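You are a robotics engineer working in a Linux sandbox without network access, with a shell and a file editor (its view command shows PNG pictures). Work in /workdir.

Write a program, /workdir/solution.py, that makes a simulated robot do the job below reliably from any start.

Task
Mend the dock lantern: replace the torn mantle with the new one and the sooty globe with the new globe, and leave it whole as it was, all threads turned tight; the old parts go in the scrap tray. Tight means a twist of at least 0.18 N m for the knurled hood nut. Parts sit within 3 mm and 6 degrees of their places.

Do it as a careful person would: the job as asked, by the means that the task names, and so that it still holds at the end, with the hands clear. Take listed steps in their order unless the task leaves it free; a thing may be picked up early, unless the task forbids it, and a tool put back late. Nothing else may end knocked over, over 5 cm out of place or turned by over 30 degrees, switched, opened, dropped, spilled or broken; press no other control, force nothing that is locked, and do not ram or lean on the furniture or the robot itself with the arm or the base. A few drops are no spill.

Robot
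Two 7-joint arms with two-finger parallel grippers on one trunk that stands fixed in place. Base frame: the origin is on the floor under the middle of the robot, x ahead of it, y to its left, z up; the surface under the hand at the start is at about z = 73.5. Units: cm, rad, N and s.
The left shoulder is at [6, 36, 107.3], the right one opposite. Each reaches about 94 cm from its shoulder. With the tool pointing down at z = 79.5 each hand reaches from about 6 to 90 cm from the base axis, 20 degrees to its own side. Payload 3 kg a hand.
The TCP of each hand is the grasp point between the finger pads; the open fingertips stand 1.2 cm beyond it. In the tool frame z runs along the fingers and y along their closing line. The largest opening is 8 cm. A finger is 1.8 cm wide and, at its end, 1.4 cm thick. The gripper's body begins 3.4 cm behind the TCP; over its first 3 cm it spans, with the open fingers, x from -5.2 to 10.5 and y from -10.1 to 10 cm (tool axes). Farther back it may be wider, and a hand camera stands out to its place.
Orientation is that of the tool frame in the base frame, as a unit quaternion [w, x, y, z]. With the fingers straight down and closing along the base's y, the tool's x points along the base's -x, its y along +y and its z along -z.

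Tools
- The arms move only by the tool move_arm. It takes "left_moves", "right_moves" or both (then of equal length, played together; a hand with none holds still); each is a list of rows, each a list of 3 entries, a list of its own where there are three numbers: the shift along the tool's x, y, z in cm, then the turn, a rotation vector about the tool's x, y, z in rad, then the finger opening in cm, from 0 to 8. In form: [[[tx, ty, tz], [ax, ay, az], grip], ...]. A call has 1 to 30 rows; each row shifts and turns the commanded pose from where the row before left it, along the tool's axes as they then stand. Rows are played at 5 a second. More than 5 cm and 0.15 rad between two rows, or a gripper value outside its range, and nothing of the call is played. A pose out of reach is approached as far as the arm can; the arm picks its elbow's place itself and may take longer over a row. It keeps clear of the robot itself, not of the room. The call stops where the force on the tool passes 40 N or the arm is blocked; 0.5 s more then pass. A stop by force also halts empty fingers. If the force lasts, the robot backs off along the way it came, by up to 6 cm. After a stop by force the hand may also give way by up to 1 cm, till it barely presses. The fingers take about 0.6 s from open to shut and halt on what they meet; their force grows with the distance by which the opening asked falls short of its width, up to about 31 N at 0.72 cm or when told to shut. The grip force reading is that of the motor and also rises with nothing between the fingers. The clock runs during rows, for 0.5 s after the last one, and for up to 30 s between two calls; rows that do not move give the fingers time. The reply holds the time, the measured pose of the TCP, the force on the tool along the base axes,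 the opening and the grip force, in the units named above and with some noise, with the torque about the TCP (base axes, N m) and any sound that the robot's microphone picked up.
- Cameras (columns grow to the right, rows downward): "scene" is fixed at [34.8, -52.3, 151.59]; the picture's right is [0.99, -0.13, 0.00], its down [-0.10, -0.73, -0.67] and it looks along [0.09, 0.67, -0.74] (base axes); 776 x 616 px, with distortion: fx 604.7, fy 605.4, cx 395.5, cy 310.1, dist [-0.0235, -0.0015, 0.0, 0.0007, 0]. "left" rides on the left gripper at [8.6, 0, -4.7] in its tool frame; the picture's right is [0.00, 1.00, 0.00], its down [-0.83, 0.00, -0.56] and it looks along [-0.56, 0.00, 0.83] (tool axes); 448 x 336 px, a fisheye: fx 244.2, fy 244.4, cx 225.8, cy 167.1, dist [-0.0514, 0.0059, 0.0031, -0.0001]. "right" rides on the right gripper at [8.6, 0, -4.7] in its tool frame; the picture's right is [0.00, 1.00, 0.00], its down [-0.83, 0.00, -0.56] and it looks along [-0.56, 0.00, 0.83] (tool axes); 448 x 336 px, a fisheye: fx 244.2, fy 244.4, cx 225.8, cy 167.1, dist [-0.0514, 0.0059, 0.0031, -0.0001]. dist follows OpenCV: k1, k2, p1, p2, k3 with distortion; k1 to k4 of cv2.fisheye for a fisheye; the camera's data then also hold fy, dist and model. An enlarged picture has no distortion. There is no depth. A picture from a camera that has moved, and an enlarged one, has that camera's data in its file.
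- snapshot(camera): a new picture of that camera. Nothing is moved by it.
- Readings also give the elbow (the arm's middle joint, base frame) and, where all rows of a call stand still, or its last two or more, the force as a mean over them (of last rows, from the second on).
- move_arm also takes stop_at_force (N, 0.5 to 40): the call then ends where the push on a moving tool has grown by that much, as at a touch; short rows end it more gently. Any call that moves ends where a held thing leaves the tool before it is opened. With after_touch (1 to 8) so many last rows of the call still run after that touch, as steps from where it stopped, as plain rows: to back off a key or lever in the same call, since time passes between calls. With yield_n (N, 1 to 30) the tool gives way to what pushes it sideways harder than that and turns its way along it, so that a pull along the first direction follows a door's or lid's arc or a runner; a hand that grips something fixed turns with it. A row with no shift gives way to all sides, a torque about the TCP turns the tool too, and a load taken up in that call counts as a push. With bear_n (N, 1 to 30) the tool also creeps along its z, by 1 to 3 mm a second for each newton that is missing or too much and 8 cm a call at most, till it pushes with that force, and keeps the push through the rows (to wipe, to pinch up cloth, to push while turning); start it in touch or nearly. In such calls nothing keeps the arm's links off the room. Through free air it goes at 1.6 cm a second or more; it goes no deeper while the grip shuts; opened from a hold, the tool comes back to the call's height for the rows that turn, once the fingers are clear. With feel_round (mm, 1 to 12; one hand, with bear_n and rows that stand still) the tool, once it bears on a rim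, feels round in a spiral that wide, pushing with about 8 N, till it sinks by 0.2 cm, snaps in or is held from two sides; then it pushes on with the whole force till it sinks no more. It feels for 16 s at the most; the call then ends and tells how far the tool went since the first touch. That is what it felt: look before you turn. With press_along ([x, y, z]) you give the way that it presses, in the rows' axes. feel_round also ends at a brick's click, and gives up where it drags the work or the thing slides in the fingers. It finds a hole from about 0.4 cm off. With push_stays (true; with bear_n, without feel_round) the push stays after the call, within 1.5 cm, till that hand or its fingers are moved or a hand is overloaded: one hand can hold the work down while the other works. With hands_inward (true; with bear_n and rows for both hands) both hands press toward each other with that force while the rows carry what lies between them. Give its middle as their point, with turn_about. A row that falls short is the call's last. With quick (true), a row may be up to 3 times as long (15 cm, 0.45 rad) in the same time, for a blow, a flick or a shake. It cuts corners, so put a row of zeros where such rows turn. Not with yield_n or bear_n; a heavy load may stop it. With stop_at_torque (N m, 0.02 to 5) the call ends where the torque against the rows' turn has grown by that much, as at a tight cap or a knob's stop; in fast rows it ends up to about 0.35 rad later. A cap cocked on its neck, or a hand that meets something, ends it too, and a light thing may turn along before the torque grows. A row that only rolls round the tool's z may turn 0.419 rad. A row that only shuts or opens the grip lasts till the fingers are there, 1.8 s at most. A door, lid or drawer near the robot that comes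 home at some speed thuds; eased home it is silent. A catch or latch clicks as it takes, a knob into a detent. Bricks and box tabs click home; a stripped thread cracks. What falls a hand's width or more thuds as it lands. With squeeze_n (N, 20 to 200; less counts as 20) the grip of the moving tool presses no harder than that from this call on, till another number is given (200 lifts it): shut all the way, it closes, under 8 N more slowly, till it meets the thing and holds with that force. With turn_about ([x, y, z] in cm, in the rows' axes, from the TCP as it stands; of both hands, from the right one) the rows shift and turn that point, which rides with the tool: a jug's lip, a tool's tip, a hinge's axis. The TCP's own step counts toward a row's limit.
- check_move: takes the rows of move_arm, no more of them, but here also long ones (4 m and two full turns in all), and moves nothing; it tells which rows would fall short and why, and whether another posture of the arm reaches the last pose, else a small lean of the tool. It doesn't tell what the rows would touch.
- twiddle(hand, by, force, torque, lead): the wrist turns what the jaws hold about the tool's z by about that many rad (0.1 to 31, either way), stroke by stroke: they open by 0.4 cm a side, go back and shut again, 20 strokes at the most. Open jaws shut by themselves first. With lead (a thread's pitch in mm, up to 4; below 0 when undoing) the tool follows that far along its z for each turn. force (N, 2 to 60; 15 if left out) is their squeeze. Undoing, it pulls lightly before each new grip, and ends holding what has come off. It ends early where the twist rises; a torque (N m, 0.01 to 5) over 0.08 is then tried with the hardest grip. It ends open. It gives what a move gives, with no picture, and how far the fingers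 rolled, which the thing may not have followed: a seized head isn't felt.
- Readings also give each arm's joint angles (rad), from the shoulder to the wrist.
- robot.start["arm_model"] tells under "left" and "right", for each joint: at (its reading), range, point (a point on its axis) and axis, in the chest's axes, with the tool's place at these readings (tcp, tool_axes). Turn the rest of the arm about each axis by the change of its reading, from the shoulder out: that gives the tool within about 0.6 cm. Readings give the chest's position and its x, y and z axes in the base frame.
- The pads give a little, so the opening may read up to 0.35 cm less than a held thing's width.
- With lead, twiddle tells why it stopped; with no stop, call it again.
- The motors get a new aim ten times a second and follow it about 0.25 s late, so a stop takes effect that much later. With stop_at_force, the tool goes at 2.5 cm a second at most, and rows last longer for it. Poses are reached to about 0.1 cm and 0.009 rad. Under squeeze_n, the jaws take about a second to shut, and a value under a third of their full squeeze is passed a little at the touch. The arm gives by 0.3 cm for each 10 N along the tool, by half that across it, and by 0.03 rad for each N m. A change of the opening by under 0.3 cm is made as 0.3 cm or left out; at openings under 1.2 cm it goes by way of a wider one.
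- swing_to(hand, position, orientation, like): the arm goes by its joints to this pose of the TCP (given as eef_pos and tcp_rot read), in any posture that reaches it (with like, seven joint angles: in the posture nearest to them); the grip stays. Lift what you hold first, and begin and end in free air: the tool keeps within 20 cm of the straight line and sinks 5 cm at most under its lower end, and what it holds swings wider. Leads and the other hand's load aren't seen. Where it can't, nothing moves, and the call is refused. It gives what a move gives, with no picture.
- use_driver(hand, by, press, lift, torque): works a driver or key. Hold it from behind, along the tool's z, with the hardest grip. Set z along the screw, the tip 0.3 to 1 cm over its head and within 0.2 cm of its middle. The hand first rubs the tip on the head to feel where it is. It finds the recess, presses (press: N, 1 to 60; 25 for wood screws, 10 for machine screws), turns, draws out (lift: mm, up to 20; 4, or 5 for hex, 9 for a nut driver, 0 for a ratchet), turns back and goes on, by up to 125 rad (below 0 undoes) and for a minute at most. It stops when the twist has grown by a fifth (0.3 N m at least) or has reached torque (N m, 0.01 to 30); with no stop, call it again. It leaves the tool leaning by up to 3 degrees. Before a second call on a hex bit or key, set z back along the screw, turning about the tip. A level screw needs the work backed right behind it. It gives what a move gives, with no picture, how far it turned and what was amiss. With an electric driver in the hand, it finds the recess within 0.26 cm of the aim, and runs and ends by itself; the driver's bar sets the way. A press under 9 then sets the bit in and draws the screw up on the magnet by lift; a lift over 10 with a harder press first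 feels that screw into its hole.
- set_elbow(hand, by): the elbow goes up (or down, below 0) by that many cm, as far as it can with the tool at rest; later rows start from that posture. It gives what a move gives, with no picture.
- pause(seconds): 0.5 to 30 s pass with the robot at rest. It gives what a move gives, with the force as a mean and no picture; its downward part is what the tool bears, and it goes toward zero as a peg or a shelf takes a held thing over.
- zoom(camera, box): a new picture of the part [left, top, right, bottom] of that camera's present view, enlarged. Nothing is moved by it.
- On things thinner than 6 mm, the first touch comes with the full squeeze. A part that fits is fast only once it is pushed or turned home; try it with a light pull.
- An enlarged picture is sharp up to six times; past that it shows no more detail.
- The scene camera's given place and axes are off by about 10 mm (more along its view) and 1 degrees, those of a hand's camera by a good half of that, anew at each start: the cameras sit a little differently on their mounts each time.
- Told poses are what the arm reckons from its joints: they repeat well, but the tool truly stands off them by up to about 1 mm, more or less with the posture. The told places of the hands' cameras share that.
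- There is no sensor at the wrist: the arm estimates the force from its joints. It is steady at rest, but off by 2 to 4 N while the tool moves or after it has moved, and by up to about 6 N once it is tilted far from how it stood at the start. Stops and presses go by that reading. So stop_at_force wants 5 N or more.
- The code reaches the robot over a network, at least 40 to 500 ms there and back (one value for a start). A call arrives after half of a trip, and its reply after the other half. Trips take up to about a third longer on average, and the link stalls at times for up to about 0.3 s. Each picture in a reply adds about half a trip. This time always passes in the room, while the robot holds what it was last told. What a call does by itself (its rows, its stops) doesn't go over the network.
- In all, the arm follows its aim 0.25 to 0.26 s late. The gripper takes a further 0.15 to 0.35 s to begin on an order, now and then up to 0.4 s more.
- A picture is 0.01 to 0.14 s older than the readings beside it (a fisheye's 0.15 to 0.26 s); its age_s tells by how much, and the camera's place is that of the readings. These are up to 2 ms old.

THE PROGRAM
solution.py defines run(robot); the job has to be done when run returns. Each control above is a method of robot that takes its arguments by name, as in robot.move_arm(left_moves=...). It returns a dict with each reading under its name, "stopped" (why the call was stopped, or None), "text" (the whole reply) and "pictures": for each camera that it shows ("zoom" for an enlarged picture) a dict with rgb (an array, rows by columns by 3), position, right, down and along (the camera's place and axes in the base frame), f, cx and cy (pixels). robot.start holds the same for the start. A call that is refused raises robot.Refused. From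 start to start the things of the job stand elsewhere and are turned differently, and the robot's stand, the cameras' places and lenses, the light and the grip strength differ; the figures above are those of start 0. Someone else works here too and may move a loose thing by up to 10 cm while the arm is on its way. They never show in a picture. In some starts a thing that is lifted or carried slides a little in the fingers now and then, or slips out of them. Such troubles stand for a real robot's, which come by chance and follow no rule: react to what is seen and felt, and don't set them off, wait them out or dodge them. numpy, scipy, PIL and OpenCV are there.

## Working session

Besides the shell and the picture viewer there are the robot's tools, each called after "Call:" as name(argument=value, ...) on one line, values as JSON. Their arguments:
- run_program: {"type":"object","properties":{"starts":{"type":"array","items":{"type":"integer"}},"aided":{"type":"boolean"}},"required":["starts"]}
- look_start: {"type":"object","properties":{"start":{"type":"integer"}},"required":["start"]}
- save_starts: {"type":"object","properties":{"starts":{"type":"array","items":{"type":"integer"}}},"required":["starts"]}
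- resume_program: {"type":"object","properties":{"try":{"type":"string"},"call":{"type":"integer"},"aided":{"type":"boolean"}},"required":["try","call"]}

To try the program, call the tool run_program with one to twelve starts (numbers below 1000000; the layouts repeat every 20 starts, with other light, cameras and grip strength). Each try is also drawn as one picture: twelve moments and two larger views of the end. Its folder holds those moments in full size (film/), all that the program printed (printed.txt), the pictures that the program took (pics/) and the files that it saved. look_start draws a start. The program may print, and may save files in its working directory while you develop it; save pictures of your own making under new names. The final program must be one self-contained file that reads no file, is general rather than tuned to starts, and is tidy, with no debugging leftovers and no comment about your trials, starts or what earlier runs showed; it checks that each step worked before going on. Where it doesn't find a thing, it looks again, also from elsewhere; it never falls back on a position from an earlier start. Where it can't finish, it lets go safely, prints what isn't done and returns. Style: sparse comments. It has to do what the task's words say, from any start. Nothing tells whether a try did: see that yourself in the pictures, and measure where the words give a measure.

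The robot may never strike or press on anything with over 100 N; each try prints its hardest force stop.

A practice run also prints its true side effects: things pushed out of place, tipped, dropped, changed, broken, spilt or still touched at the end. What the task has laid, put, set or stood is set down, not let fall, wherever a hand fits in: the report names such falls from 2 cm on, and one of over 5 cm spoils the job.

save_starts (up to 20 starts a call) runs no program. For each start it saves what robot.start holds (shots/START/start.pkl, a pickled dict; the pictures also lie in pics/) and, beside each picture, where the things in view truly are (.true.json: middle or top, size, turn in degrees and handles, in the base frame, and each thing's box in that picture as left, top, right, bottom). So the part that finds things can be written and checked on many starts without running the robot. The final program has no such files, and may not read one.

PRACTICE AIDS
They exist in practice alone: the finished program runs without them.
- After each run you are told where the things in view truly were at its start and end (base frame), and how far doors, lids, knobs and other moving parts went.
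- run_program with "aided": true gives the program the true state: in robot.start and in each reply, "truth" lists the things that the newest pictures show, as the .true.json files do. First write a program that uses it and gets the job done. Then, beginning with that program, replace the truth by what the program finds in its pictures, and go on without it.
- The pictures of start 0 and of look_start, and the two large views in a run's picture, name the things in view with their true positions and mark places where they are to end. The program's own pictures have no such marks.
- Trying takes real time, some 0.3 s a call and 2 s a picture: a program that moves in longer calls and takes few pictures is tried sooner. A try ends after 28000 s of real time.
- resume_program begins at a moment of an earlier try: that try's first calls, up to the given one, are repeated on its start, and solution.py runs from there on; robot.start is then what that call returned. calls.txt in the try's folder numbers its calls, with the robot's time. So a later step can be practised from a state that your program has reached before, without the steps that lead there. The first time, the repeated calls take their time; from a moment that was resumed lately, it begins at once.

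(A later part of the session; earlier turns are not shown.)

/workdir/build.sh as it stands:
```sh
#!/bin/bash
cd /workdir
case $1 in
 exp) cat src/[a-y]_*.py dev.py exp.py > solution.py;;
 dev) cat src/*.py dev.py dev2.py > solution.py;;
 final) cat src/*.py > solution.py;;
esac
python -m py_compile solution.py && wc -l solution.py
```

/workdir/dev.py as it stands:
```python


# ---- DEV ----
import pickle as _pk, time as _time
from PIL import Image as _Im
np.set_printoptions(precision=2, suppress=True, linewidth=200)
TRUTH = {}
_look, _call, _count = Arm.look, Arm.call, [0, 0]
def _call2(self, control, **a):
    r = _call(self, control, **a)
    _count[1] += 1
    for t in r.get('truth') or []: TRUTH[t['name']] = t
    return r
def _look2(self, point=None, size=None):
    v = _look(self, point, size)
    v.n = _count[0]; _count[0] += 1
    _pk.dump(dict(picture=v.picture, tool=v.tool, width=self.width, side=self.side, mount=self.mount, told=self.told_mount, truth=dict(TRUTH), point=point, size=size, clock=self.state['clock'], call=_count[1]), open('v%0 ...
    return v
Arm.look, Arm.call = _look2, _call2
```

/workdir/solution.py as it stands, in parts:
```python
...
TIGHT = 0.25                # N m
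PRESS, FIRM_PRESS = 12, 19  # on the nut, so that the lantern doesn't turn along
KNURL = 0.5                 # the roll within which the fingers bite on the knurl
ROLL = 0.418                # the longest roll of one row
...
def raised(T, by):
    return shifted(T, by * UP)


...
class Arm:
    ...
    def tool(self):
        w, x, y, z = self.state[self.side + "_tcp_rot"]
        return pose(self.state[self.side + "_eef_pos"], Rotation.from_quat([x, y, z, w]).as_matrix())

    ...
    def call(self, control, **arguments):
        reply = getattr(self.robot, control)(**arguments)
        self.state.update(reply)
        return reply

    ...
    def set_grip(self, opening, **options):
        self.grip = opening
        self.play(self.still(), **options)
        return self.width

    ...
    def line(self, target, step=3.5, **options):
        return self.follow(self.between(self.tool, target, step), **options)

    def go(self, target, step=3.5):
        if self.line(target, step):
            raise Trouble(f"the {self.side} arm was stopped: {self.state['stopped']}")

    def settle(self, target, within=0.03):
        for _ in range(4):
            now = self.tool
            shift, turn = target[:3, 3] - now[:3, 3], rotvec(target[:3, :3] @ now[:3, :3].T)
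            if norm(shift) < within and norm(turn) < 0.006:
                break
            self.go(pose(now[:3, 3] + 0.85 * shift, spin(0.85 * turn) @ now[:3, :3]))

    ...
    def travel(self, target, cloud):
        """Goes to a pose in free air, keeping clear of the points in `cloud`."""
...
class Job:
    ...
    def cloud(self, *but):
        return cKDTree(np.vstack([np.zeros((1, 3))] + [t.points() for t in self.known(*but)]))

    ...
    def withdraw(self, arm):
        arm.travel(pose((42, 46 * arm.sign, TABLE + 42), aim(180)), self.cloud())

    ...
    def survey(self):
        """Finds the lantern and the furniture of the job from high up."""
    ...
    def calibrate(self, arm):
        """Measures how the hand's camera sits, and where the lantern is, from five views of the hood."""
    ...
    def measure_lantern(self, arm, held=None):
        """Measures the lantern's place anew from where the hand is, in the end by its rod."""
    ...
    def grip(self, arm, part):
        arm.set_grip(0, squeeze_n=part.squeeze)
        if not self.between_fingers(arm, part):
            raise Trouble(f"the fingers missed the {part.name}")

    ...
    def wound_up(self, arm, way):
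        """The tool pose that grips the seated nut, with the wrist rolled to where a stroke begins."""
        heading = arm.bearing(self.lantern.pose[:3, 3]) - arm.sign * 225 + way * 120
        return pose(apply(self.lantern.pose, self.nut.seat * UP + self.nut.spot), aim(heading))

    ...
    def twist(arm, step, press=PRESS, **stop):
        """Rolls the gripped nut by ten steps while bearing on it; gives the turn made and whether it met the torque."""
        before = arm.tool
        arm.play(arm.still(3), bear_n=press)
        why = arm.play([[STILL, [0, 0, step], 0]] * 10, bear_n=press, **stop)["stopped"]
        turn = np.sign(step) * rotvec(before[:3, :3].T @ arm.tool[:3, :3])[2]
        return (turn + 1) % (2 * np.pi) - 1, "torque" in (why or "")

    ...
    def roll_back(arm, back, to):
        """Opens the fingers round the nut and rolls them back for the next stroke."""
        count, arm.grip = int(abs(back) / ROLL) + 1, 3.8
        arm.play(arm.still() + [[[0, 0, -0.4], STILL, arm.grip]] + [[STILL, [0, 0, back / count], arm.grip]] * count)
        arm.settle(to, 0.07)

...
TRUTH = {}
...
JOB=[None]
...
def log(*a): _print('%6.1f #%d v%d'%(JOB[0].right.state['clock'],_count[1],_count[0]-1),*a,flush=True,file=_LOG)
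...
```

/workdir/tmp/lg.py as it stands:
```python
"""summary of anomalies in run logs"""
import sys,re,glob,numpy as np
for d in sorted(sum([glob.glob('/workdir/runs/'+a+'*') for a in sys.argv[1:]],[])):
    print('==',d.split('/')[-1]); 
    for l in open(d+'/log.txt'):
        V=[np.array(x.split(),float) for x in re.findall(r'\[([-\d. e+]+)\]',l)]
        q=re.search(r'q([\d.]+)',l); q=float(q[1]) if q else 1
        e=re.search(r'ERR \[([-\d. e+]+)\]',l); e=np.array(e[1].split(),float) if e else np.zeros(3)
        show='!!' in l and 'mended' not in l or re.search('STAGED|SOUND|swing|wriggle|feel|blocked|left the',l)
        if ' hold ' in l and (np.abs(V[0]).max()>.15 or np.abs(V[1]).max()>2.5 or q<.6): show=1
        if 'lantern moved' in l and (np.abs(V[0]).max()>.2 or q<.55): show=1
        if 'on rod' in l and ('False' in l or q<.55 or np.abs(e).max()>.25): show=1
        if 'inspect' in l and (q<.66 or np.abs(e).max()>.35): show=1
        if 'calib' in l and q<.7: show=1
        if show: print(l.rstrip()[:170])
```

Call:
run_program(starts=[140,141,145,146,147,149,152,155])

```text
start 140: the program ran to its end; ended at 840 s after 458 calls; force stops 0; side effects: none; picture: runs/034_start140/film.png
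truly, at the start (base frame, cm): dock lantern middle [40.2, 14.7, 84.7], turned -100.0 degrees; new mantle middle [55.0, 41.9, 77.2], turned 49.0 degrees; new globe middle [45.4, 39.6, 78.4], turned 39.0 degrees; lantern hood middle [40.2, 14.6, 92.5], turned -100.0 degrees; knurled hood nut middle [40.2, 14.6, 95.7], turned -100.0 degrees; sooty globe middle [40.2, 14.6, 87.2], turned -100.0 degrees; dock scrap top [48.5, -11.6, 73.9], turned -65.0 degrees; scrap tray middle [48.5, -11.6, 75.0], turned -65.0 degrees; lantern spares board middle [51.3, 38.0, 74.9], turned -78.0 degrees
truly, at the end (base frame, cm): dock lantern middle [40.2, 14.8, 84.7], turned -101.0 degrees; new mantle middle [40.2, 14.8, 86.0], turned 3.0 degrees; new globe middle [40.2, 14.8, 87.2], turned 29.0 degrees; lantern hood middle [40.2, 14.8, 92.5], turned -120.0 degrees; knurled hood nut middle [40.2, 14.8, 95.7], turned -150.0 degrees; torn mantle middle [46.3, -7.5, 76.7], turned 59.0 degrees; sooty globe middle [50.3, -15.4, 77.9], turned -141.0 degrees; dock scrap top [48.5, -11.6, 73.9], turned -65.0 degrees; lantern spares board middle [51.3, 38.0, 74.9], turned -77.0 degrees
840 The lantern is mended.

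start 141: the program ran to its end; ended at 924 s after 493 calls; force stops 0; side effects: none; picture: runs/034_start141/film.png
truly, at the start (base frame, cm): dock lantern middle [49.7, -0.1, 84.7], turned -79.0 degrees; new mantle middle [73.3, 16.1, 75.0], turned 58.0 degrees; new globe middle [54.7, 33.8, 78.2], turned -8.0 degrees; lantern hood middle [49.8, -0.1, 92.5], turned -79.0 degrees; knurled hood nut middle [49.8, -0.1, 95.7], turned -79.0 degrees; sooty globe middle [49.8, -0.1, 87.2], turned -79.0 degrees; dock scrap top [64.4, -26.8, 73.9], turned -100.0 degrees; lantern spares board middle [61.6, 27.0, 74.9], turned -95.0 degrees; scrap tray middle [64.4, -26.8, 75.0], turned -100.0 degrees
truly, at the end (base frame, cm): dock lantern middle [49.8, 0.0, 84.7], turned -78.0 degrees; new mantle middle [49.8, 0.0, 86.0], turned 29.0 degrees; new globe middle [49.7, 0.0, 87.2], turned -58.0 degrees; lantern hood middle [49.8, -0.1, 92.5], turned -12.0 degrees; knurled hood nut middle [49.8, 0.0, 95.7], turned 126.0 degrees; torn mantle middle [64.9, -22.3, 76.7], turned 11.0 degrees; sooty globe middle [63.3, -30.8, 77.9], turned -99.0 degrees; dock scrap top [64.4, -26.8, 73.9], turned -100.0 degrees
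924 The lantern is mended.

start 145: the program ran to its end; ended at 806 s after 482 calls; force stops 0; side effects: none; picture: runs/034_start145/film.png
truly, at the start (base frame, cm): dock lantern middle [39.1, 12.2, 84.7], turned -100.0 degrees; new mantle middle [52.8, 26.0, 77.2], turned -103.0 degrees; new globe middle [51.4, 43.6, 78.0], turned -179.0 degrees; lantern hood middle [39.1, 12.2, 92.5], turned -100.0 degrees; knurled hood nut middle [39.1, 12.2, 95.7], turned -100.0 degrees; sooty globe middle [39.1, 12.2, 87.2], turned -100.0 degrees; dock scrap top [49.4, -19.7, 73.9], turned -81.0 degrees; lantern spares board middle [54.1, 31.8, 74.9], turned -103.0 degrees
truly, at the end (base frame, cm): dock lantern middle [39.0, 12.4, 84.7], turned -96.0 degrees; new mantle middle [39.0, 12.4, 86.0], turned -125.0 degrees; new globe middle [39.0, 12.4, 87.2], turned 163.0 degrees; lantern hood middle [39.0, 12.4, 92.5], turned -145.0 degrees; knurled hood nut middle [39.0, 12.4, 95.7], turned -25.0 degrees; torn mantle middle [48.6, -15.5, 76.7], turned 21.0 degrees; sooty globe middle [50.2, -24.0, 77.9], turned -107.0 degrees; dock scrap top [49.4, -19.7, 73.9], turned -81.0 degrees
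806 The lantern is mended.

start 146: the program ran to its end; ended at 805 s after 445 calls; force stops 0; side effects: none; picture: runs/034_start146/film.png
truly, at the start (base frame, cm): dock lantern middle [30.6, 3.0, 84.7], turned -87.0 degrees; new mantle middle [43.0, 24.1, 77.2], turned 174.0 degrees; new globe middle [47.0, 33.4, 78.1], turned -66.0 degrees; lantern hood middle [30.6, 2.9, 92.5], turned -87.0 degrees; knurled hood nut middle [30.6, 2.9, 95.7], turned -87.0 degrees; sooty globe middle [30.6, 2.9, 87.2], turned -87.0 degrees; dock scrap top [39.5, -29.9, 73.9], turned -73.0 degrees; lantern spares board middle [39.2, 26.2, 74.9], turned -107.0 degrees; lantern leaflet middle [73.6, 5.1, 86.8], turned -93.0 degrees
truly, at the end (base frame, cm): dock lantern middle [30.6, 3.1, 84.7], turned -86.0 degrees; new mantle middle [30.6, 3.0, 86.0], turned -174.0 degrees; new globe middle [30.5, 3.0, 87.2], turned -55.0 degrees; lantern hood middle [30.6, 3.0, 92.5], turned -145.0 degrees; knurled hood nut middle [30.6, 3.0, 95.7], turned -170.0 degrees; torn mantle middle [37.8, -25.9, 76.7], turned -39.0 degrees; sooty globe middle [40.5, -34.0, 77.9], turned -116.0 degrees; dock scrap top [39.5, -29.9, 73.9], turned -73.0 degrees; scrap tray middle [39.5, -29.9, 75.0], turned -73.0 degrees
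805 The lantern is mended.

start 147: the program ran to its end; ended at 804 s after 456 calls; force stops 0; side effects: none; picture: runs/034_start147/film.png
truly, at the start (base frame, cm): dock lantern middle [31.2, -4.3, 84.7], turned -100.0 degrees; new mantle middle [47.9, 14.6, 77.2], turned 110.0 degrees; new globe middle [40.0, 32.7, 78.2], turned 141.0 degrees; lantern hood middle [31.2, -4.4, 92.5], turned -100.0 degrees; knurled hood nut middle [31.2, -4.4, 95.7], turned -100.0 degrees; sooty globe middle [31.2, -4.4, 87.2], turned -100.0 degrees; dock scrap top [36.9, -30.2, 73.9], turned -55.0 degrees; lantern spares board middle [42.8, 22.4, 74.9], turned -90.0 degrees; scrap tray middle [36.9, -30.2, 75.0], turned -55.0 degrees
truly, at the end (base frame, cm): dock lantern middle [31.2, -4.2, 84.7], turned -98.0 degrees; new mantle middle [31.2, -4.2, 86.0], turned 73.0 degrees; new globe middle [31.1, -4.3, 87.2], turned 123.0 degrees; lantern hood middle [31.2, -4.2, 92.5], turned -77.0 degrees; knurled hood nut middle [31.2, -4.2, 95.7], turned 163.0 degrees; torn mantle middle [34.1, -26.8, 76.7], turned -49.0 degrees; sooty globe middle [39.1, -33.7, 77.9], turned -120.0 degrees; dock scrap top [36.9, -30.2, 73.9], turned -55.0 degrees; scrap tray middle [36.9, -30.2, 75.0], turned -55.0 degrees
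804 The lantern is mended.

start 149: the program ran to its end; ended at 763 s after 461 calls; force stops 0; side effects: none; picture: runs/034_start149/film.png
truly, at the start (base frame, cm): dock lantern middle [42.7, 1.1, 84.7], turned -92.0 degrees; new mantle middle [49.6, 17.0, 77.2], turned 72.0 degrees; new globe middle [46.9, 36.3, 78.4], turned -100.0 degrees; lantern hood middle [42.7, 1.1, 92.5], turned -92.0 degrees; knurled hood nut middle [42.7, 1.1, 95.7], turned -92.0 degrees; sooty globe middle [42.7, 1.1, 87.2], turned -92.0 degrees; dock scrap top [39.3, -29.2, 73.9], turned -107.0 degrees; scrap tray middle [39.3, -29.2, 75.0], turned -107.0 degrees
truly, at the end (base frame, cm): dock lantern middle [42.7, 1.2, 84.7], turned -91.0 degrees; new mantle middle [42.7, 1.1, 86.0], turned 63.0 degrees; new globe middle [42.6, 1.2, 87.2], turned -121.0 degrees; lantern hood middle [42.7, 1.1, 92.5], turned -88.0 degrees; knurled hood nut middle [42.7, 1.2, 95.7], turned 134.0 degrees; torn mantle middle [40.2, -25.3, 76.7], turned -11.0 degrees; sooty globe middle [37.6, -33.5, 77.9], turned -62.0 degrees; dock scrap top [39.3, -29.2, 73.9], turned -107.0 degrees; scrap tray middle [39.3, -29.2, 75.0], turned -107.0 degrees
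763 The lantern is mended.

start 152: the program ran to its end; ended at 971 s after 501 calls; force stops 0; side effects: none; picture: runs/034_start152/film.png
truly, at the start (base frame, cm): dock lantern middle [52.0, 9.3, 84.7], turned -104.0 degrees; new mantle middle [47.2, 30.0, 75.0], turned 114.0 degrees; new globe middle [61.0, 42.1, 78.4], turned -50.0 degrees; lantern hood middle [52.0, 9.2, 92.5], turned -104.0 degrees; knurled hood nut middle [52.0, 9.2, 95.7], turned -104.0 degrees; sooty globe middle [52.0, 9.2, 87.2], turned -104.0 degrees; dock scrap top [61.0, -15.5, 73.9], turned -113.0 degrees; scrap tray middle [61.0, -15.5, 75.0], turned -113.0 degrees
truly, at the end (base frame, cm): dock lantern middle [52.1, 9.4, 84.7], turned -104.0 degrees; new mantle middle [52.1, 9.3, 86.0], turned 88.0 degrees; new globe middle [52.1, 9.3, 87.2], turned -70.0 degrees; lantern hood middle [52.1, 9.3, 92.5], turned 174.0 degrees; knurled hood nut middle [52.1, 9.3, 95.7], turned 130.0 degrees; torn mantle middle [62.3, -11.7, 76.7], turned -23.0 degrees; sooty globe middle [59.0, -19.4, 77.9], turned -103.0 degrees; dock scrap top [61.0, -15.5, 73.9], turned -113.0 degrees
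971 The lantern is mended.

start 155: the program ran to its end; ended at 817 s after 477 calls; force stops 0; side effects: none; picture: runs/034_start155/film.png
truly, at the start (base frame, cm): dock lantern middle [45.8, 1.0, 84.7], turned -104.0 degrees; new mantle middle [43.7, 24.1, 75.0], turned 114.0 degrees; new globe middle [52.6, 32.8, 78.4], turned -85.0 degrees; lantern hood middle [45.8, 1.0, 92.5], turned -104.0 degrees; knurled hood nut middle [45.8, 1.0, 95.7], turned -104.0 degrees; sooty globe middle [45.8, 1.0, 87.2], turned -104.0 degrees; dock scrap top [49.0, -30.0, 73.9], turned -104.0 degrees; scrap tray middle [49.0, -30.0, 75.0], turned -104.0 degrees; lantern spares board middle [58.0, 30.1, 74.9], turned -98.0 degrees
truly, at the end (base frame, cm): dock lantern middle [45.9, 1.2, 84.7], turned -101.0 degrees; new mantle middle [45.8, 1.1, 86.0], turned 176.0 degrees; new globe middle [45.8, 1.2, 87.2], turned -115.0 degrees; lantern hood middle [45.9, 1.2, 92.5], turned -124.0 degrees; knurled hood nut middle [45.9, 1.2, 95.7], turned 101.0 degrees; torn mantle middle [50.0, -25.9, 76.7], turned -3.0 degrees; sooty globe middle [47.8, -33.8, 77.9], turned -91.0 degrees; dock scrap top [49.0, -30.0, 73.9], turned -104.0 degrees; scrap tray middle [49.0, -30.0, 75.0], turned -104.0 degrees
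817 The lantern is mended.
```

```bash
cd /workdir; python tmp/lg.py 034 2>&1 | tail -60; sed -n 268,296p src/z_job.py; ls runs/034_start141/film
```

```text
== 034_start140
== 034_start141
 278.7 #137 v25     swing_to  [ 63.9  -35.22 117.58]  None
 472.6 #240 v47   hold new mantle w 2.0 d [ 0.14  0.01 -0.01] [ 0.03 -2.65  0.  ] q0.80  96.0
 504.9 #257 v51   hold new mantle w 1.99 d [ 0.02 -0.   -0.23] [ 0.19  0.18 -0.  ] q0.68  100.1
== 034_start145
 799.6 #480 v71   lantern moved [-0.17  0.17  0.  ] [0.52 0.52 0.3 ] q0.52
== 034_start146
== 034_start147
 444.6 #244 v46     move_arm wriggle [31.56 -4.25 89.7 ]  None
== 034_start149
 756.9 #459 v71   lantern moved [-0.02 -0.    0.  ] [0.54 0.54 0.37] q0.54
== 034_start152
 275.0 #125 v23     swing_to  [ 60.66 -16.7  117.52]  None
== 034_start155
 411.3 #224 v44   hold new mantle w 1.99 d [ 0.01 -0.   -0.17] [ 0.08  0.9  -0.  ] q0.71  99.7
 561.8 #322 v63     move_arm wriggle [45.83  1.15 95.67]  None
        """Looks at the part anew and gives the grasp that goes with its pose, unless that has changed much."""
        before = part.pose
        if part in self.stack:
            self.measure_lantern(arm)
        else:
            part.pose = self.inspect(arm, part, before)
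        if part.pose is not None:
            swing = along(before[:3, :3].T @ part.pose[:3, 2])
            part.pose = pose(part.pose[:3, 3], before[:3, :3] @ swing)
            if norm(part.middle - apply(before, part.shape.middle)) < within and norm(rotvec(swing)) < 0.2:
                return part.pose @ inverse(before) @ grasp
        raise Trouble(f"the {part.name} is not where it was")

    def close_on(self, arm, part):
        grasp, _ = self.plan_grasp(arm, part)
        if grasp is None:
            raise Trouble(f"there is no room to take the {part.name}")
        arm.grip = 8
        arm.travel(self.over(part, grasp), self.cloud())
        grasp = self.follow_part(arm, part, grasp, 1.5)
        way = 2.5 * (part.pose[:3, 2] if tilt(part.pose) < UPSET else UP)
        arm.grip = part.opening
        arm.go(raised(shifted(grasp, way), arm.tool[2, 3] - grasp[2, 3] - way[2]))
        if arm.line(shifted(grasp, way), 1.0, stop_at_force=9):
            raise Trouble(f"the hand met something over the {part.name}")
        if part not in self.stack:
            grasp = self.follow_part(arm, part, grasp, 0.8)
        arm.settle(shifted(grasp, way), 0.05)
        arm.line(grasp, 0.5, stop_at_force=8)
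00_0s.png
01_37s.png
02_63s.png
03_100s.png
04_144s.png
05_226s.png
06_282s.png
07_396s.png
08_545s.png
09_713s.png
10_794s.png
11_924s.png
```

Call:
run_program(starts=[2160,3161,4162,5163,6164,7165,8166,9167,10168,11169,12170,13171])

```text
start 2160: the program ran to its end; ended at 911 s after 464 calls; force stops 0; side effects: none; picture: runs/035_start2160/film.png
truly, at the start (base frame, cm): dock lantern middle [40.2, 14.7, 84.7], turned -100.0 degrees; new mantle middle [55.0, 41.9, 77.2], turned 49.0 degrees; new globe middle [45.4, 39.6, 78.4], turned 39.0 degrees; lantern hood middle [40.2, 14.7, 92.5], turned -100.0 degrees; knurled hood nut middle [40.2, 14.7, 95.7], turned -100.0 degrees; sooty globe middle [40.2, 14.7, 87.2], turned -100.0 degrees; dock scrap top [48.5, -11.6, 73.9], turned -65.0 degrees; lantern spares board middle [51.2, 38.0, 74.9], turned -77.0 degrees
truly, at the end (base frame, cm): dock lantern middle [40.2, 14.9, 84.7], turned -99.0 degrees; new mantle middle [40.1, 14.8, 86.0], turned 19.0 degrees; new globe middle [40.0, 14.8, 87.2], turned 39.0 degrees; lantern hood middle [40.1, 14.8, 92.5], turned -106.0 degrees; knurled hood nut middle [40.2, 14.8, 95.7], turned 168.0 degrees; torn mantle middle [46.4, -7.5, 76.7], turned 52.0 degrees; sooty globe middle [50.1, -15.4, 77.9], turned -140.0 degrees; dock scrap top [48.5, -11.6, 73.9], turned -65.0 degrees; lantern spares board middle [51.2, 38.0, 74.9], turned -77.0 degrees
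911 The lantern is mended.

start 3161: the program ran to its end; ended at 931 s after 514 calls; force stops 0; side effects: none; picture: runs/035_start3161/film.png
truly, at the start (base frame, cm): dock lantern middle [49.7, 0.0, 84.7], turned -79.0 degrees; new mantle middle [73.3, 16.1, 75.0], turned 58.0 degrees; new globe middle [54.7, 33.9, 78.2], turned -8.0 degrees; lantern hood middle [49.8, -0.1, 92.5], turned -79.0 degrees; knurled hood nut middle [49.8, -0.1, 95.7], turned -79.0 degrees; sooty globe middle [49.8, -0.1, 87.2], turned -79.0 degrees; dock scrap top [64.4, -26.8, 73.9], turned -100.0 degrees; scrap tray middle [64.4, -26.8, 75.0], turned -100.0 degrees; lantern spares board middle [61.6, 27.0, 74.9], turned -95.0 degrees
truly, at the end (base frame, cm): dock lantern middle [49.8, 0.0, 84.7], turned -79.0 degrees; new mantle middle [49.7, 0.0, 86.0], turned 27.0 degrees; new globe middle [49.8, 0.0, 87.2], turned -28.0 degrees; lantern hood middle [49.8, 0.0, 92.5], turned 165.0 degrees; knurled hood nut middle [49.8, 0.0, 95.7], turned -93.0 degrees; torn mantle middle [65.2, -22.4, 76.7], turned -99.0 degrees; sooty globe middle [63.7, -30.9, 77.9], turned -118.0 degrees; dock scrap top [64.4, -26.8, 73.9], turned -100.0 degrees
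931 The lantern is mended.

start 4162: the program ran to its end; ended at 980 s after 474 calls; force stops 0; side effects: none; picture: runs/035_start4162/film.png
truly, at the start (base frame, cm): dock lantern middle [41.0, 4.5, 84.7], turned -86.0 degrees; new mantle middle [41.7, 27.5, 77.2], turned 12.0 degrees; new globe middle [45.4, 35.1, 78.4], turned 62.0 degrees; lantern hood middle [41.0, 4.4, 92.5], turned -86.0 degrees; knurled hood nut middle [41.0, 4.4, 95.7], turned -86.0 degrees; sooty globe middle [41.0, 4.4, 87.2], turned -86.0 degrees; dock scrap top [46.3, -18.8, 73.9], turned -99.0 degrees; lantern leaflet middle [75.7, 18.9, 86.8], turned -88.0 degrees; lantern spares board middle [46.8, 32.6, 74.9], turned -116.0 degrees
truly, at the end (base frame, cm): dock lantern middle [41.1, 4.6, 84.7], turned -86.0 degrees; new mantle middle [41.1, 4.6, 86.0], turned -9.0 degrees; new globe middle [41.0, 4.5, 87.2], turned 90.0 degrees; lantern hood middle [41.1, 4.6, 92.5], turned -133.0 degrees; knurled hood nut middle [41.1, 4.5, 95.7], turned -84.0 degrees; torn mantle middle [46.8, -14.5, 76.7], turned -33.0 degrees; sooty globe middle [45.3, -22.9, 77.9], turned -114.0 degrees; dock scrap top [46.3, -18.8, 73.9], turned -99.0 degrees; lantern spares board middle [46.8, 32.6, 74.9], turned -116.0 degrees
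980 The lantern is mended.

start 5163: the program ran to its end; ended at 977 s after 502 calls; force stops 0; side effects: none; picture: runs/035_start5163/film.png
truly, at the start (base frame, cm): dock lantern middle [54.0, 11.5, 84.7], turned -90.0 degrees; new mantle middle [44.1, 27.3, 75.0], turned 100.0 degrees; new globe middle [52.7, 41.0, 78.4], turned -139.0 degrees; lantern hood middle [54.0, 11.5, 92.5], turned -90.0 degrees; knurled hood nut middle [54.0, 11.5, 95.7], turned -90.0 degrees; sooty globe middle [54.0, 11.5, 87.2], turned -90.0 degrees; dock scrap top [52.9, -14.8, 73.9], turned -79.0 degrees; scrap tray middle [52.9, -14.8, 75.0], turned -79.0 degrees; lantern spares board middle [56.2, 36.4, 74.9], turned -78.0 degrees
truly, at the end (base frame, cm): dock lantern middle [54.0, 11.7, 84.7], turned -91.0 degrees; new mantle middle [54.0, 11.6, 86.0], turned 136.0 degrees; new globe middle [54.0, 11.6, 87.2], turned -149.0 degrees; lantern hood middle [54.0, 11.7, 92.5], turned -71.0 degrees; knurled hood nut middle [54.0, 11.6, 95.7], turned -168.0 degrees; torn mantle middle [52.1, -10.4, 76.7], turned -139.0 degrees; sooty globe middle [53.7, -18.8, 77.9], turned 153.0 degrees; dock scrap top [52.9, -14.8, 73.9], turned -79.0 degrees; lantern spares board middle [56.2, 36.4, 74.9], turned -78.0 degrees
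977 The lantern is mended.

start 6164: the program ran to its end; ended at 780 s after 465 calls; force stops 0; side effects: none; picture: runs/035_start6164/film.png
truly, at the start (base frame, cm): dock lantern middle [49.6, 4.2, 84.7], turned -83.0 degrees; new mantle middle [62.7, 26.4, 77.2], turned 35.0 degrees; new globe middle [52.6, 34.3, 78.4], turned 53.0 degrees; lantern hood middle [49.6, 4.2, 92.5], turned -83.0 degrees; knurled hood nut middle [49.6, 4.2, 95.7], turned -83.0 degrees; sooty globe middle [49.6, 4.2, 87.2], turned -83.0 degrees; dock scrap top [60.3, -22.0, 73.9], turned -63.0 degrees; lantern spares board middle [58.0, 34.7, 74.9], turned -98.0 degrees; scrap tray middle [60.3, -22.0, 75.0], turned -63.0 degrees
truly, at the end (base frame, cm): dock lantern middle [49.5, 4.1, 84.7], turned -68.0 degrees; new mantle middle [49.4, 4.0, 86.0], turned 51.0 degrees; new globe middle [49.4, 4.0, 87.2], turned 27.0 degrees; lantern hood middle [49.4, 4.1, 92.5], turned -4.0 degrees; knurled hood nut middle [49.5, 4.1, 95.7], turned 65.0 degrees; torn mantle middle [57.9, -18.2, 76.7], turned 87.0 degrees; sooty globe middle [61.8, -25.7, 77.9], turned -133.0 degrees; dock scrap top [60.3, -22.0, 73.9], turned -63.0 degrees
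780 The lantern is mended.

start 7165: the program ran to its end; ended at 823 s after 473 calls; force stops 0; side effects: none; picture: runs/035_start7165/film.png
truly, at the start (base frame, cm): dock lantern middle [39.1, 12.2, 84.7], turned -100.0 degrees; new mantle middle [52.8, 26.0, 77.2], turned -103.0 degrees; new globe middle [51.3, 43.6, 78.0], turned -179.0 degrees; lantern hood middle [39.1, 12.2, 92.5], turned -100.0 degrees; knurled hood nut middle [39.1, 12.2, 95.7], turned -100.0 degrees; sooty globe middle [39.1, 12.2, 87.2], turned -100.0 degrees; dock scrap top [49.4, -19.7, 73.9], turned -81.0 degrees; scrap tray middle [49.4, -19.7, 75.0], turned -81.0 degrees; lantern spares board middle [54.1, 31.8, 74.9], turned -103.0 degrees
truly, at the end (base frame, cm): dock lantern middle [39.0, 12.4, 84.7], turned -102.0 degrees; new mantle middle [39.0, 12.3, 86.0], turned -135.0 degrees; new globe middle [38.9, 12.3, 87.2], turned 158.0 degrees; lantern hood middle [38.9, 12.3, 92.5], turned -157.0 degrees; knurled hood nut middle [38.9, 12.3, 95.7], turned -8.0 degrees; torn mantle middle [48.7, -15.6, 76.7], turned 20.0 degrees; sooty globe middle [49.9, -23.9, 77.9], turned -109.0 degrees; dock scrap top [49.4, -19.7, 73.9], turned -81.0 degrees
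592 Trying again, as the hood nut is not where it was.
823 The lantern is mended.

start 8166: the program ran to its end; ended at 900 s after 468 calls; force stops 0; side effects: none; picture: runs/035_start8166/film.png
truly, at the start (base frame, cm): dock lantern middle [30.6, 3.0, 84.7], turned -87.0 degrees; new mantle middle [43.0, 24.1, 77.2], turned 174.0 degrees; new globe middle [46.9, 33.4, 78.1], turned -66.0 degrees; lantern hood middle [30.6, 3.0, 92.5], turned -87.0 degrees; knurled hood nut middle [30.6, 3.0, 95.7], turned -87.0 degrees; sooty globe middle [30.6, 3.0, 87.2], turned -87.0 degrees; dock scrap top [39.5, -29.9, 73.9], turned -73.0 degrees; lantern leaflet middle [73.6, 5.1, 86.8], turned -93.0 degrees; scrap tray middle [39.5, -29.9, 75.0], turned -73.0 degrees
truly, at the end (base frame, cm): dock lantern middle [30.3, 3.2, 84.7], turned -87.0 degrees; new mantle middle [30.2, 3.1, 86.0], turned -176.0 degrees; new globe middle [30.3, 3.0, 87.2], turned -67.0 degrees; lantern hood middle [30.3, 3.1, 92.5], turned -87.0 degrees; knurled hood nut middle [30.3, 3.1, 95.7], turned 176.0 degrees; torn mantle middle [37.9, -25.9, 76.7], turned -57.0 degrees; sooty globe middle [40.5, -33.9, 77.9], turned -116.0 degrees; dock scrap top [39.5, -29.9, 73.9], turned -73.0 degrees; scrap tray middle [39.5, -29.9, 75.0], turned -73.0 degrees
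900 The lantern is mended.

start 9167: the program ran to its end; ended at 873 s after 457 calls; force stops 0; side effects: none; picture: runs/035_start9167/film.png
truly, at the start (base frame, cm): dock lantern middle [31.2, -4.3, 84.7], turned -100.0 degrees; new mantle middle [47.9, 14.6, 77.2], turned 110.0 degrees; new globe middle [40.1, 32.7, 78.2], turned 141.0 degrees; lantern hood middle [31.2, -4.4, 92.5], turned -100.0 degrees; knurled hood nut middle [31.2, -4.4, 95.7], turned -100.0 degrees; sooty globe middle [31.2, -4.4, 87.2], turned -100.0 degrees; dock scrap top [36.9, -30.2, 73.9], turned -55.0 degrees; lantern leaflet middle [74.1, -4.7, 86.8], turned -79.0 degrees
truly, at the end (base frame, cm): dock lantern middle [31.3, -4.2, 84.7], turned -99.0 degrees; new mantle middle [31.2, -4.3, 86.0], turned 117.0 degrees; new globe middle [31.2, -4.3, 87.2], turned 141.0 degrees; lantern hood middle [31.2, -4.3, 92.5], turned -165.0 degrees; knurled hood nut middle [31.2, -4.3, 95.7], turned 169.0 degrees; torn mantle middle [33.9, -26.5, 76.7], turned -51.0 degrees; sooty globe middle [39.1, -33.9, 77.9], turned -112.0 degrees; dock scrap top [36.9, -30.2, 73.9], turned -55.0 degrees; scrap tray middle [36.9, -30.2, 75.0], turned -55.0 degrees
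536 Trying again, as the burner head is not where it was.
873 The lantern is mended.

start 10168: the program ran to its end; ended at 906 s after 484 calls; force stops 0; side effects: none; picture: runs/035_start10168/film.png
truly, at the start (base frame, cm): dock lantern middle [56.8, 5.1, 84.7], turned -97.0 degrees; new mantle middle [57.7, 27.1, 77.2], turned -72.0 degrees; new globe middle [66.3, 43.4, 78.4], turned 7.0 degrees; lantern hood middle [56.8, 5.0, 92.5], turned -97.0 degrees; knurled hood nut middle [56.8, 5.0, 95.7], turned -97.0 degrees; sooty globe middle [56.8, 5.0, 87.2], turned -97.0 degrees; dock scrap top [64.9, -22.1, 73.9], turned -120.0 degrees; lantern spares board middle [63.2, 33.9, 74.9], turned -108.0 degrees
truly, at the end (base frame, cm): dock lantern middle [56.9, 5.2, 84.7], turned -98.0 degrees; new mantle middle [56.9, 5.1, 86.0], turned -116.0 degrees; new globe middle [56.9, 5.1, 87.2], turned -14.0 degrees; lantern hood middle [56.8, 5.1, 92.5], turned -70.0 degrees; knurled hood nut middle [56.9, 5.1, 95.7], turned -59.0 degrees; torn mantle middle [67.0, -18.6, 76.7], turned -179.0 degrees; sooty globe middle [62.8, -26.0, 77.9], turned -166.0 degrees; dock scrap top [64.9, -22.1, 73.9], turned -120.0 degrees
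906 The lantern is mended.

start 11169: the program ran to its end; ended at 759 s after 451 calls; force stops 0; side effects: none; picture: runs/035_start11169/film.png
truly, at the start (base frame, cm): dock lantern middle [42.7, 1.1, 84.7], turned -92.0 degrees; new mantle middle [49.6, 17.0, 77.2], turned 72.0 degrees; new globe middle [46.9, 36.3, 78.4], turned -100.0 degrees; lantern hood middle [42.7, 1.1, 92.5], turned -92.0 degrees; knurled hood nut middle [42.7, 1.1, 95.7], turned -92.0 degrees; sooty globe middle [42.7, 1.1, 87.2], turned -92.0 degrees; dock scrap top [39.3, -29.2, 73.9], turned -107.0 degrees; lantern leaflet middle [79.3, 5.9, 86.8], turned -92.0 degrees; lantern spares board middle [48.0, 26.6, 74.9], turned -76.0 degrees
truly, at the end (base frame, cm): dock lantern middle [42.7, 1.2, 84.7], turned -85.0 degrees; new mantle middle [42.6, 1.1, 86.0], turned 69.0 degrees; new globe middle [42.7, 1.1, 87.2], turned -92.0 degrees; lantern hood middle [42.6, 1.1, 92.5], turned -73.0 degrees; knurled hood nut middle [42.7, 1.2, 95.7], turned 134.0 degrees; torn mantle middle [40.4, -25.3, 76.7], turned -21.0 degrees; sooty globe middle [37.7, -33.2, 77.9], turned -62.0 degrees; dock scrap top [39.3, -29.2, 73.9], turned -107.0 degrees; scrap tray middle [39.3, -29.2, 75.0], turned -107.0 degrees
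242 Trying again, as the right arm was stopped: stopped in row 7 (right hand): the held thing left the tool; the commanded pose is now the measured one.
759 The lantern is mended.

start 12170: the program ran to its end; ended at 832 s after 454 calls; force stops 0; side effects: none; picture: runs/035_start12170/film.png
truly, at the start (base frame, cm): dock lantern middle [39.5, -2.4, 84.7], turned -113.0 degrees; new mantle middle [52.0, 14.2, 77.2], turned 81.0 degrees; new globe middle [51.5, 22.6, 78.4], turned -171.0 degrees; lantern hood middle [39.5, -2.5, 92.5], turned -113.0 degrees; knurled hood nut middle [39.5, -2.5, 95.7], turned -113.0 degrees; sooty globe middle [39.5, -2.5, 87.2], turned -113.0 degrees; dock scrap top [53.9, -39.2, 73.9], turned -97.0 degrees; lantern spares board middle [54.7, 17.4, 74.9], turned -86.0 degrees; scrap tray middle [53.9, -39.2, 75.0], turned -97.0 degrees; lantern leaflet middle [81.6, -4.9, 86.8], turned -87.0 degrees
truly, at the end (base frame, cm): dock lantern middle [39.5, -2.3, 84.7], turned -113.0 degrees; new mantle middle [39.4, -2.3, 86.0], turned 69.0 degrees; new globe middle [39.5, -2.4, 87.2], turned 160.0 degrees; lantern hood middle [39.5, -2.3, 92.5], turned -96.0 degrees; knurled hood nut middle [39.5, -2.3, 95.7], turned -47.0 degrees; torn mantle middle [54.2, -34.9, 76.7], turned -92.0 degrees; sooty globe middle [53.1, -43.4, 77.9], turned -50.0 degrees; dock scrap top [53.9, -39.2, 73.9], turned -97.0 degrees; scrap tray middle [53.9, -39.2, 75.0], turned -97.0 degrees
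426 Trying again, as the fingers met something at the new mantle.
832 The lantern is mended.

start 13171: the program ran to its end; ended at 786 s after 439 calls; force stops 0; side effects: none; picture: runs/035_start13171/film.png
truly, at the start (base frame, cm): dock lantern middle [42.5, 9.6, 84.7], turned -72.0 degrees; new mantle middle [48.3, 35.2, 77.2], turned 119.0 degrees; new globe middle [47.4, 47.7, 78.2], turned 3.0 degrees; lantern hood middle [42.5, 9.5, 92.5], turned -72.0 degrees; knurled hood nut middle [42.5, 9.5, 95.7], turned -72.0 degrees; sooty globe middle [42.5, 9.5, 87.2], turned -72.0 degrees; dock scrap top [42.1, -12.9, 73.9], turned -69.0 degrees; scrap tray middle [42.1, -12.9, 75.0], turned -69.0 degrees; lantern spares board middle [46.7, 38.4, 74.9], turned -122.0 degrees; lantern leaflet middle [77.2, 17.2, 86.8], turned -87.0 degrees
truly, at the end (base frame, cm): dock lantern middle [42.5, 9.8, 84.7], turned -74.0 degrees; new mantle middle [42.5, 9.7, 86.0], turned 138.0 degrees; new globe middle [42.5, 9.6, 87.2], turned -20.0 degrees; lantern hood middle [42.6, 9.8, 92.5], turned -106.0 degrees; knurled hood nut middle [42.5, 9.7, 95.7], turned -161.0 degrees; torn mantle middle [40.1, -8.8, 76.7], turned 107.0 degrees; sooty globe middle [43.9, -16.2, 77.9], turned -64.0 degrees; dock scrap top [42.1, -12.9, 73.9], turned -69.0 degrees; lantern spares board middle [46.7, 38.4, 74.9], turned -122.0 degrees
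786 The lantern is mended.
```

```bash
cd /workdir && python tmp/lg.py 035 2>&1 | cut -c1-190 | grep -v "hold new mantle\|swing_to"; for s in 6164 11169; do echo == $s; grep -E "twist" runs/035_start$s/log.txt | tail -9; done; tail -42 runs/035_start6164/calls.txt | cut -c1-220
```

```text
== 035_start10168
== 035_start11169
 241.6 #128 v23    SOUND heard: thud
 241.6 #128 v23     move_arm  [ 63.45 -30.93  83.17]  stopped in row 7 (right hand): the held thing left the tool; the commanded pose is now the measured one
 241.6 #128 v23 !! Trying again, as the right arm was stopped: stopped in row 7 (right hand): the held thing left the tool; the commanded pose is now the measured one.
== 035_start12170
 426.4 #214 v43     touch [52.16 14.04 81.35] [-1.8, -1.9, -0.9] : the arm was blocked (forearm on somethin
 426.4 #214 v43 !! Trying again, as the fingers met something at the new mantle.
 825.1 #452 v73   lantern moved [-0.05  0.17  0.  ] [0.53 0.53 0.36] q0.53
== 035_start13171
 222.1 #110 v21   inspect hood nut [58.53 -7.47 74.62] tilt 0.0 q0.63
 779.2 #437 v71   lantern moved [-0.09  0.13 -0.  ] [ 0.52  0.52 -0.03] q0.52
== 035_start2160
== 035_start3161
 507.2 #265 v53     move_arm wriggle [49.82 -0.08 89.8 ]  None
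 533.0 #283 v57   hold new globe w 0.46 d [-0.06 -0.17  0.01] [-0.33  0.31  0.  ] q0.80  11.1
== 035_start4162
== 035_start5163
 969.9 #500 v76   lantern moved [-0.07  0.18  0.  ] [0.53 0.53 0.29] q0.53
== 035_start6164
 514.0 #296 v56   hold burner head w 2.98 d [-0.01  0.04 -0.16] [-0.1  0.2  0. ] q0.88  0.2
 774.6 #463 v71   lantern moved [-0.28 -0.1   0.  ] [0.57 0.57 0.44] q0.57
== 035_start7165
 592.1 #347 v66   inspect hood nut None q0.17
 592.1 #347 v66 !! Trying again, as the hood nut is not where it was.
 816.5 #471 v74   lantern moved [-0.26  0.09  0.  ] [0.55 0.55 0.43] q0.55
== 035_start8166
 430.5 #210 v39   hold torn mantle w 2.09 d [ 0.   -0.   -0.18] [-0.06 -0.15 -0.  ] q0.83  0.3
 892.4 #466 v71   lantern moved [-0.3   0.09  0.  ] [0.56 0.56 0.39] q0.56
== 035_start9167
 536.2 #274 v55   inspect burner head None q0.09
 536.2 #274 v55 !! Trying again, as the burner head is not where it was.
== 6164
 709.0 #416 v70    twist 0.42 3.74 True [49.7   4.25 96.25] [1.3, 0.3, 1.0] [0.15, -0.13, 0.06] 42.2 
 720.8 #424 v70    twist 0.10 1.00 False [49.61  4.29 96.21] [-3.9, -2.2, 12.2] [-0.1, 0.0, 0.11] 41.9 
 733.2 #432 v70    twist 0.42 3.91 True [49.62  4.22 96.15] [-1.5, -0.4, 1.3] [-0.07, -0.22, 0.23] 41.3 
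 741.5 #438 v70    twist 0.10 0.03 True [49.68  4.32 96.15] [-0.1, 1.6, -1.0] [0.06, -0.25, -0.07] 42.3 
 745.2 #440 v70    twist 0.06 0.54 False [49.86  4.24 95.78] [-0.7, -4.3, 19.2] [-0.08, -0.11, 0.5] 42.6 
 754.1 #448 v70    twist 0.10 0.02 True [49.65  4.22 96.17] [-0.1, -2.6, 0.8] [0.04, -0.14, -0.02] 42.3 
 757.9 #450 v70    twist 0.06 0.55 False [49.91  4.15 95.87] [1.1, -7.2, 17.2] [-0.09, -0.02, 0.12] 42.0 
 766.0 #457 v70    twist 0.10 0.15 True [49.72  4.21 96.16] [-0.4, -1.1, 0.3] [0.24, -0.1, -0.14] 42.1 
 769.7 #459 v70    twist 0.06 0.55 False [49.97  4.05 95.86] [2.0, -7.0, 16.3] [-0.19, 0.08, 0.37] 42.0 
== 11169
 685.5 #404 v70    twist 0.42 4.18 False [42.74  1.09 96.38] [-3.5, 0.1, 11.5] [-0.52, 0.09, 0.04] 43.6 
 698.4 #412 v70    twist 0.42 4.18 False [42.68  1.13 96.31] [-4.4, -1.3, 10.6] [-0.22, 0.01, 0.17] 44.0 
 711.9 #418 v70    twist 0.42 4.18 False [42.72  1.12 96.2 ] [-3.5, 1.6, 13.8] [-0.17, 0.16, 0.07] 44.2 
 721.5 #425 v70    twist 0.42 0.40 True [42.63  1.15 96.19] [-2.7, 2.8, -0.1] [-0.13, -0.08, 0.15] 43.9 
 725.2 #427 v70    twist 0.06 0.55 False [42.86  1.1  95.83] [-1.5, -5.5, 16.7] [-0.14, 0.02, 0.58] 44.1 
 733.4 #434 v70    twist 0.10 0.01 True [42.68  1.19 96.12] [-2.7, -0.2, -0.3] [0.08, -0.19, -0.11] 44.0 
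 737.0 #436 v70    twist 0.06 0.52 False [42.84  1.19 95.83] [-2.7, -3.8, 20.9] [-0.05, 0.36, 0.78] 44.1 
 744.6 #443 v70    twist 0.10 0.01 True [42.64  1.13 96.1 ] [-1.0, 2.2, 1.3] [0.04, 0.3, 0.36] 44.0 
 748.3 #445 v70    twist 0.06 0.54 False [42.83  1.16 95.82] [1.0, -1.4, 18.3] [-0.13, 0.18, 0.62] 43.4 
424 720.8 s move_arm
425 722.8 s move_arm
426 723.8 s move_arm
427 724.7 s move_arm
428 725.7 s move_arm
429 726.6 s move_arm
430 728.0 s move_arm
431 729.1 s move_arm
432 733.2 s move_arm
433 736.4 s move_arm
434 737.4 s move_arm
435 738.3 s move_arm
436 739.5 s move_arm
437 740.6 s move_arm
438 741.5 s move_arm
439 742.7 s move_arm
440 745.2 s move_arm
441 747.1 s move_arm
442 748.1 s move_arm
443 749.0 s move_arm
444 750.0 s move_arm
445 751.0 s move_arm
446 752.1 s move_arm
447 753.3 s move_arm
448 754.1 s move_arm
449 755.3 s move_arm
450 757.9 s move_arm
451 759.6 s move_arm
452 760.6 s move_arm
453 761.5 s move_arm
454 762.5 s move_arm
455 763.7 s move_arm
456 764.8 s move_arm
457 766.0 s move_arm
458 767.1 s move_arm
459 769.7 s move_arm
460 771.5 s move_arm
461 773.3 s move_arm
462 774.6 s move_arm
463 774.7 s zoom
464 775.2 s zoom
465 780.4 s move_arm
```

```bash
cd /workdir && cat > tmp/x7.py <<'EOF'

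def _yaw(s,a,tag):
    a.call('zoom',camera='right',box=[100,60,350,300])
    n,l=TRUTH.get('knurled hood nut'),TRUTH.get('dock lantern')
    log('      YAW %-6s'%tag,'lantern',np.array(l['centre'][:2]),l['yaw'],l.get('tilt'),'nut',(n['yaw']-l['yaw'])%360,'w',a.width,'hd %.0f'%np.degrees(np.arctan2(a.tool[1,0],a.tool[0,0])),a.tool[:3,3])
def run(robot):
    s=Job(robot); JOB[0]=s; arm=s.right; nut=s.nut
    s.survey(); s.withdraw(s.left); s.calibrate(arm)
    for k in range(4):
        arm.grip=8
        arm.travel(raised(s.wound_up(arm,-1),6.5),s.cloud()); s.measure_lantern(arm)
        start=s.wound_up(arm,-1); arm.grip=nut.opening
        arm.go(raised(start,2.5)); arm.line(start,0.5,stop_at_force=8); arm.settle(start)
        log('ROUND',k); _yaw(s,arm,'before')
        s.grip(arm,nut); _yaw(s,arm,'grip')
        s.twist(arm,-ROLL); _yaw(s,arm,'undo')
        start,met,firm=s.wound_up(arm,1),False,0
        s.roll_back(arm,0.3*k-0.1,start); s.grip(arm,nut); _yaw(s,arm,'grip')
        for i in range(9):
            turn,met=s.twist(arm,0.1 if met else ROLL,stop_at_torque=TIGHT); _yaw(s,arm,'twist')
            firm=firm+1 if met and turn<KNURL else 0
            if firm:
                turn+=s.twist(arm,KNURL/9,FIRM_PRESS)[0]; _yaw(s,arm,'firm')
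            if firm==3: break
            s.roll_back(arm,-turn,start); _yaw(s,arm,'back')
            s.grip(arm,nut); _yaw(s,arm,'grip')
        arm.set_grip(nut.opening); _yaw(s,arm,'open'); arm.go(raised(arm.tool,6))
EOF
./build.sh dev && cat tmp/x7.py >> solution.py
```

```text
1565 solution.py
```

Call:
run_program(starts=[6164,11169], aided=true)

```text
start 6164: the program ran to its end; ended at 339 s after 345 calls; force stops 0; side effects: none; picture: runs/036_start6164/film.png
truly, at the start (base frame, cm): dock lantern middle [49.6, 4.2, 84.7], turned -83.0 degrees; new mantle middle [62.7, 26.4, 77.2], turned 35.0 degrees; new globe middle [52.6, 34.3, 78.4], turned 53.0 degrees; lantern hood middle [49.6, 4.2, 92.5], turned -83.0 degrees; knurled hood nut middle [49.6, 4.2, 95.7], turned -83.0 degrees; sooty globe middle [49.6, 4.2, 87.2], turned -83.0 degrees; dock scrap top [60.3, -22.0, 73.9], turned -63.0 degrees; lantern spares board middle [58.0, 34.7, 74.9], turned -98.0 degrees; scrap tray middle [60.3, -22.0, 75.0], turned -63.0 degrees
truly, at the end (base frame, cm): dock lantern middle [49.8, 4.6, 84.7], turned -178.0 degrees; new mantle middle [62.7, 26.4, 77.2], turned 35.0 degrees; new globe middle [52.6, 34.3, 78.4], turned 53.0 degrees; lantern hood middle [49.7, 4.6, 92.5], turned 143.0 degrees; knurled hood nut middle [49.7, 4.6, 95.7], turned 162.0 degrees; sooty globe middle [49.7, 4.5, 87.2], turned 172.0 degrees; dock scrap top [60.3, -22.0, 73.9], turned -63.0 degrees; scrap tray middle [60.3, -22.0, 75.0], turned -63.0 degrees; lantern spares board middle [58.0, 34.7, 74.9], turned -98.0 degrees; lantern leaflet middle [88.4, 3.9, 86.8], turned -82.0 degrees

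start 11169: the program ran to its end; ended at 324 s after 320 calls; force stops 0; side effects: none; picture: runs/036_start11169/film.png
truly, at the start (base frame, cm): dock lantern middle [42.7, 1.1, 84.7], turned -92.0 degrees; new mantle middle [49.6, 17.0, 77.2], turned 72.0 degrees; new globe middle [46.9, 36.3, 78.4], turned -100.0 degrees; lantern hood middle [42.7, 1.1, 92.5], turned -92.0 degrees; knurled hood nut middle [42.7, 1.1, 95.7], turned -92.0 degrees; sooty globe middle [42.7, 1.1, 87.2], turned -92.0 degrees; dock scrap top [39.3, -29.2, 73.9], turned -107.0 degrees; lantern leaflet middle [79.3, 5.9, 86.8], turned -92.0 degrees; lantern spares board middle [48.0, 26.6, 74.9], turned -76.0 degrees
truly, at the end (base frame, cm): dock lantern middle [42.2, 1.1, 84.7], turned -81.0 degrees; new mantle middle [49.6, 17.0, 77.2], turned 72.0 degrees; new globe middle [46.9, 36.3, 78.4], turned -100.0 degrees; lantern hood middle [42.2, 1.1, 92.5], turned -71.0 degrees; knurled hood nut middle [42.2, 1.1, 95.7], turned -100.0 degrees; sooty globe middle [42.1, 1.0, 87.2], turned -82.0 degrees; dock scrap top [39.3, -29.2, 73.9], turned -107.0 degrees; lantern spares board middle [48.0, 26.6, 74.9], turned -76.0 degrees; scrap tray middle [39.3, -29.2, 75.0], turned -107.0 degrees; lantern leaflet middle [79.3, 5.9, 86.8], turned -92.0 degrees
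```

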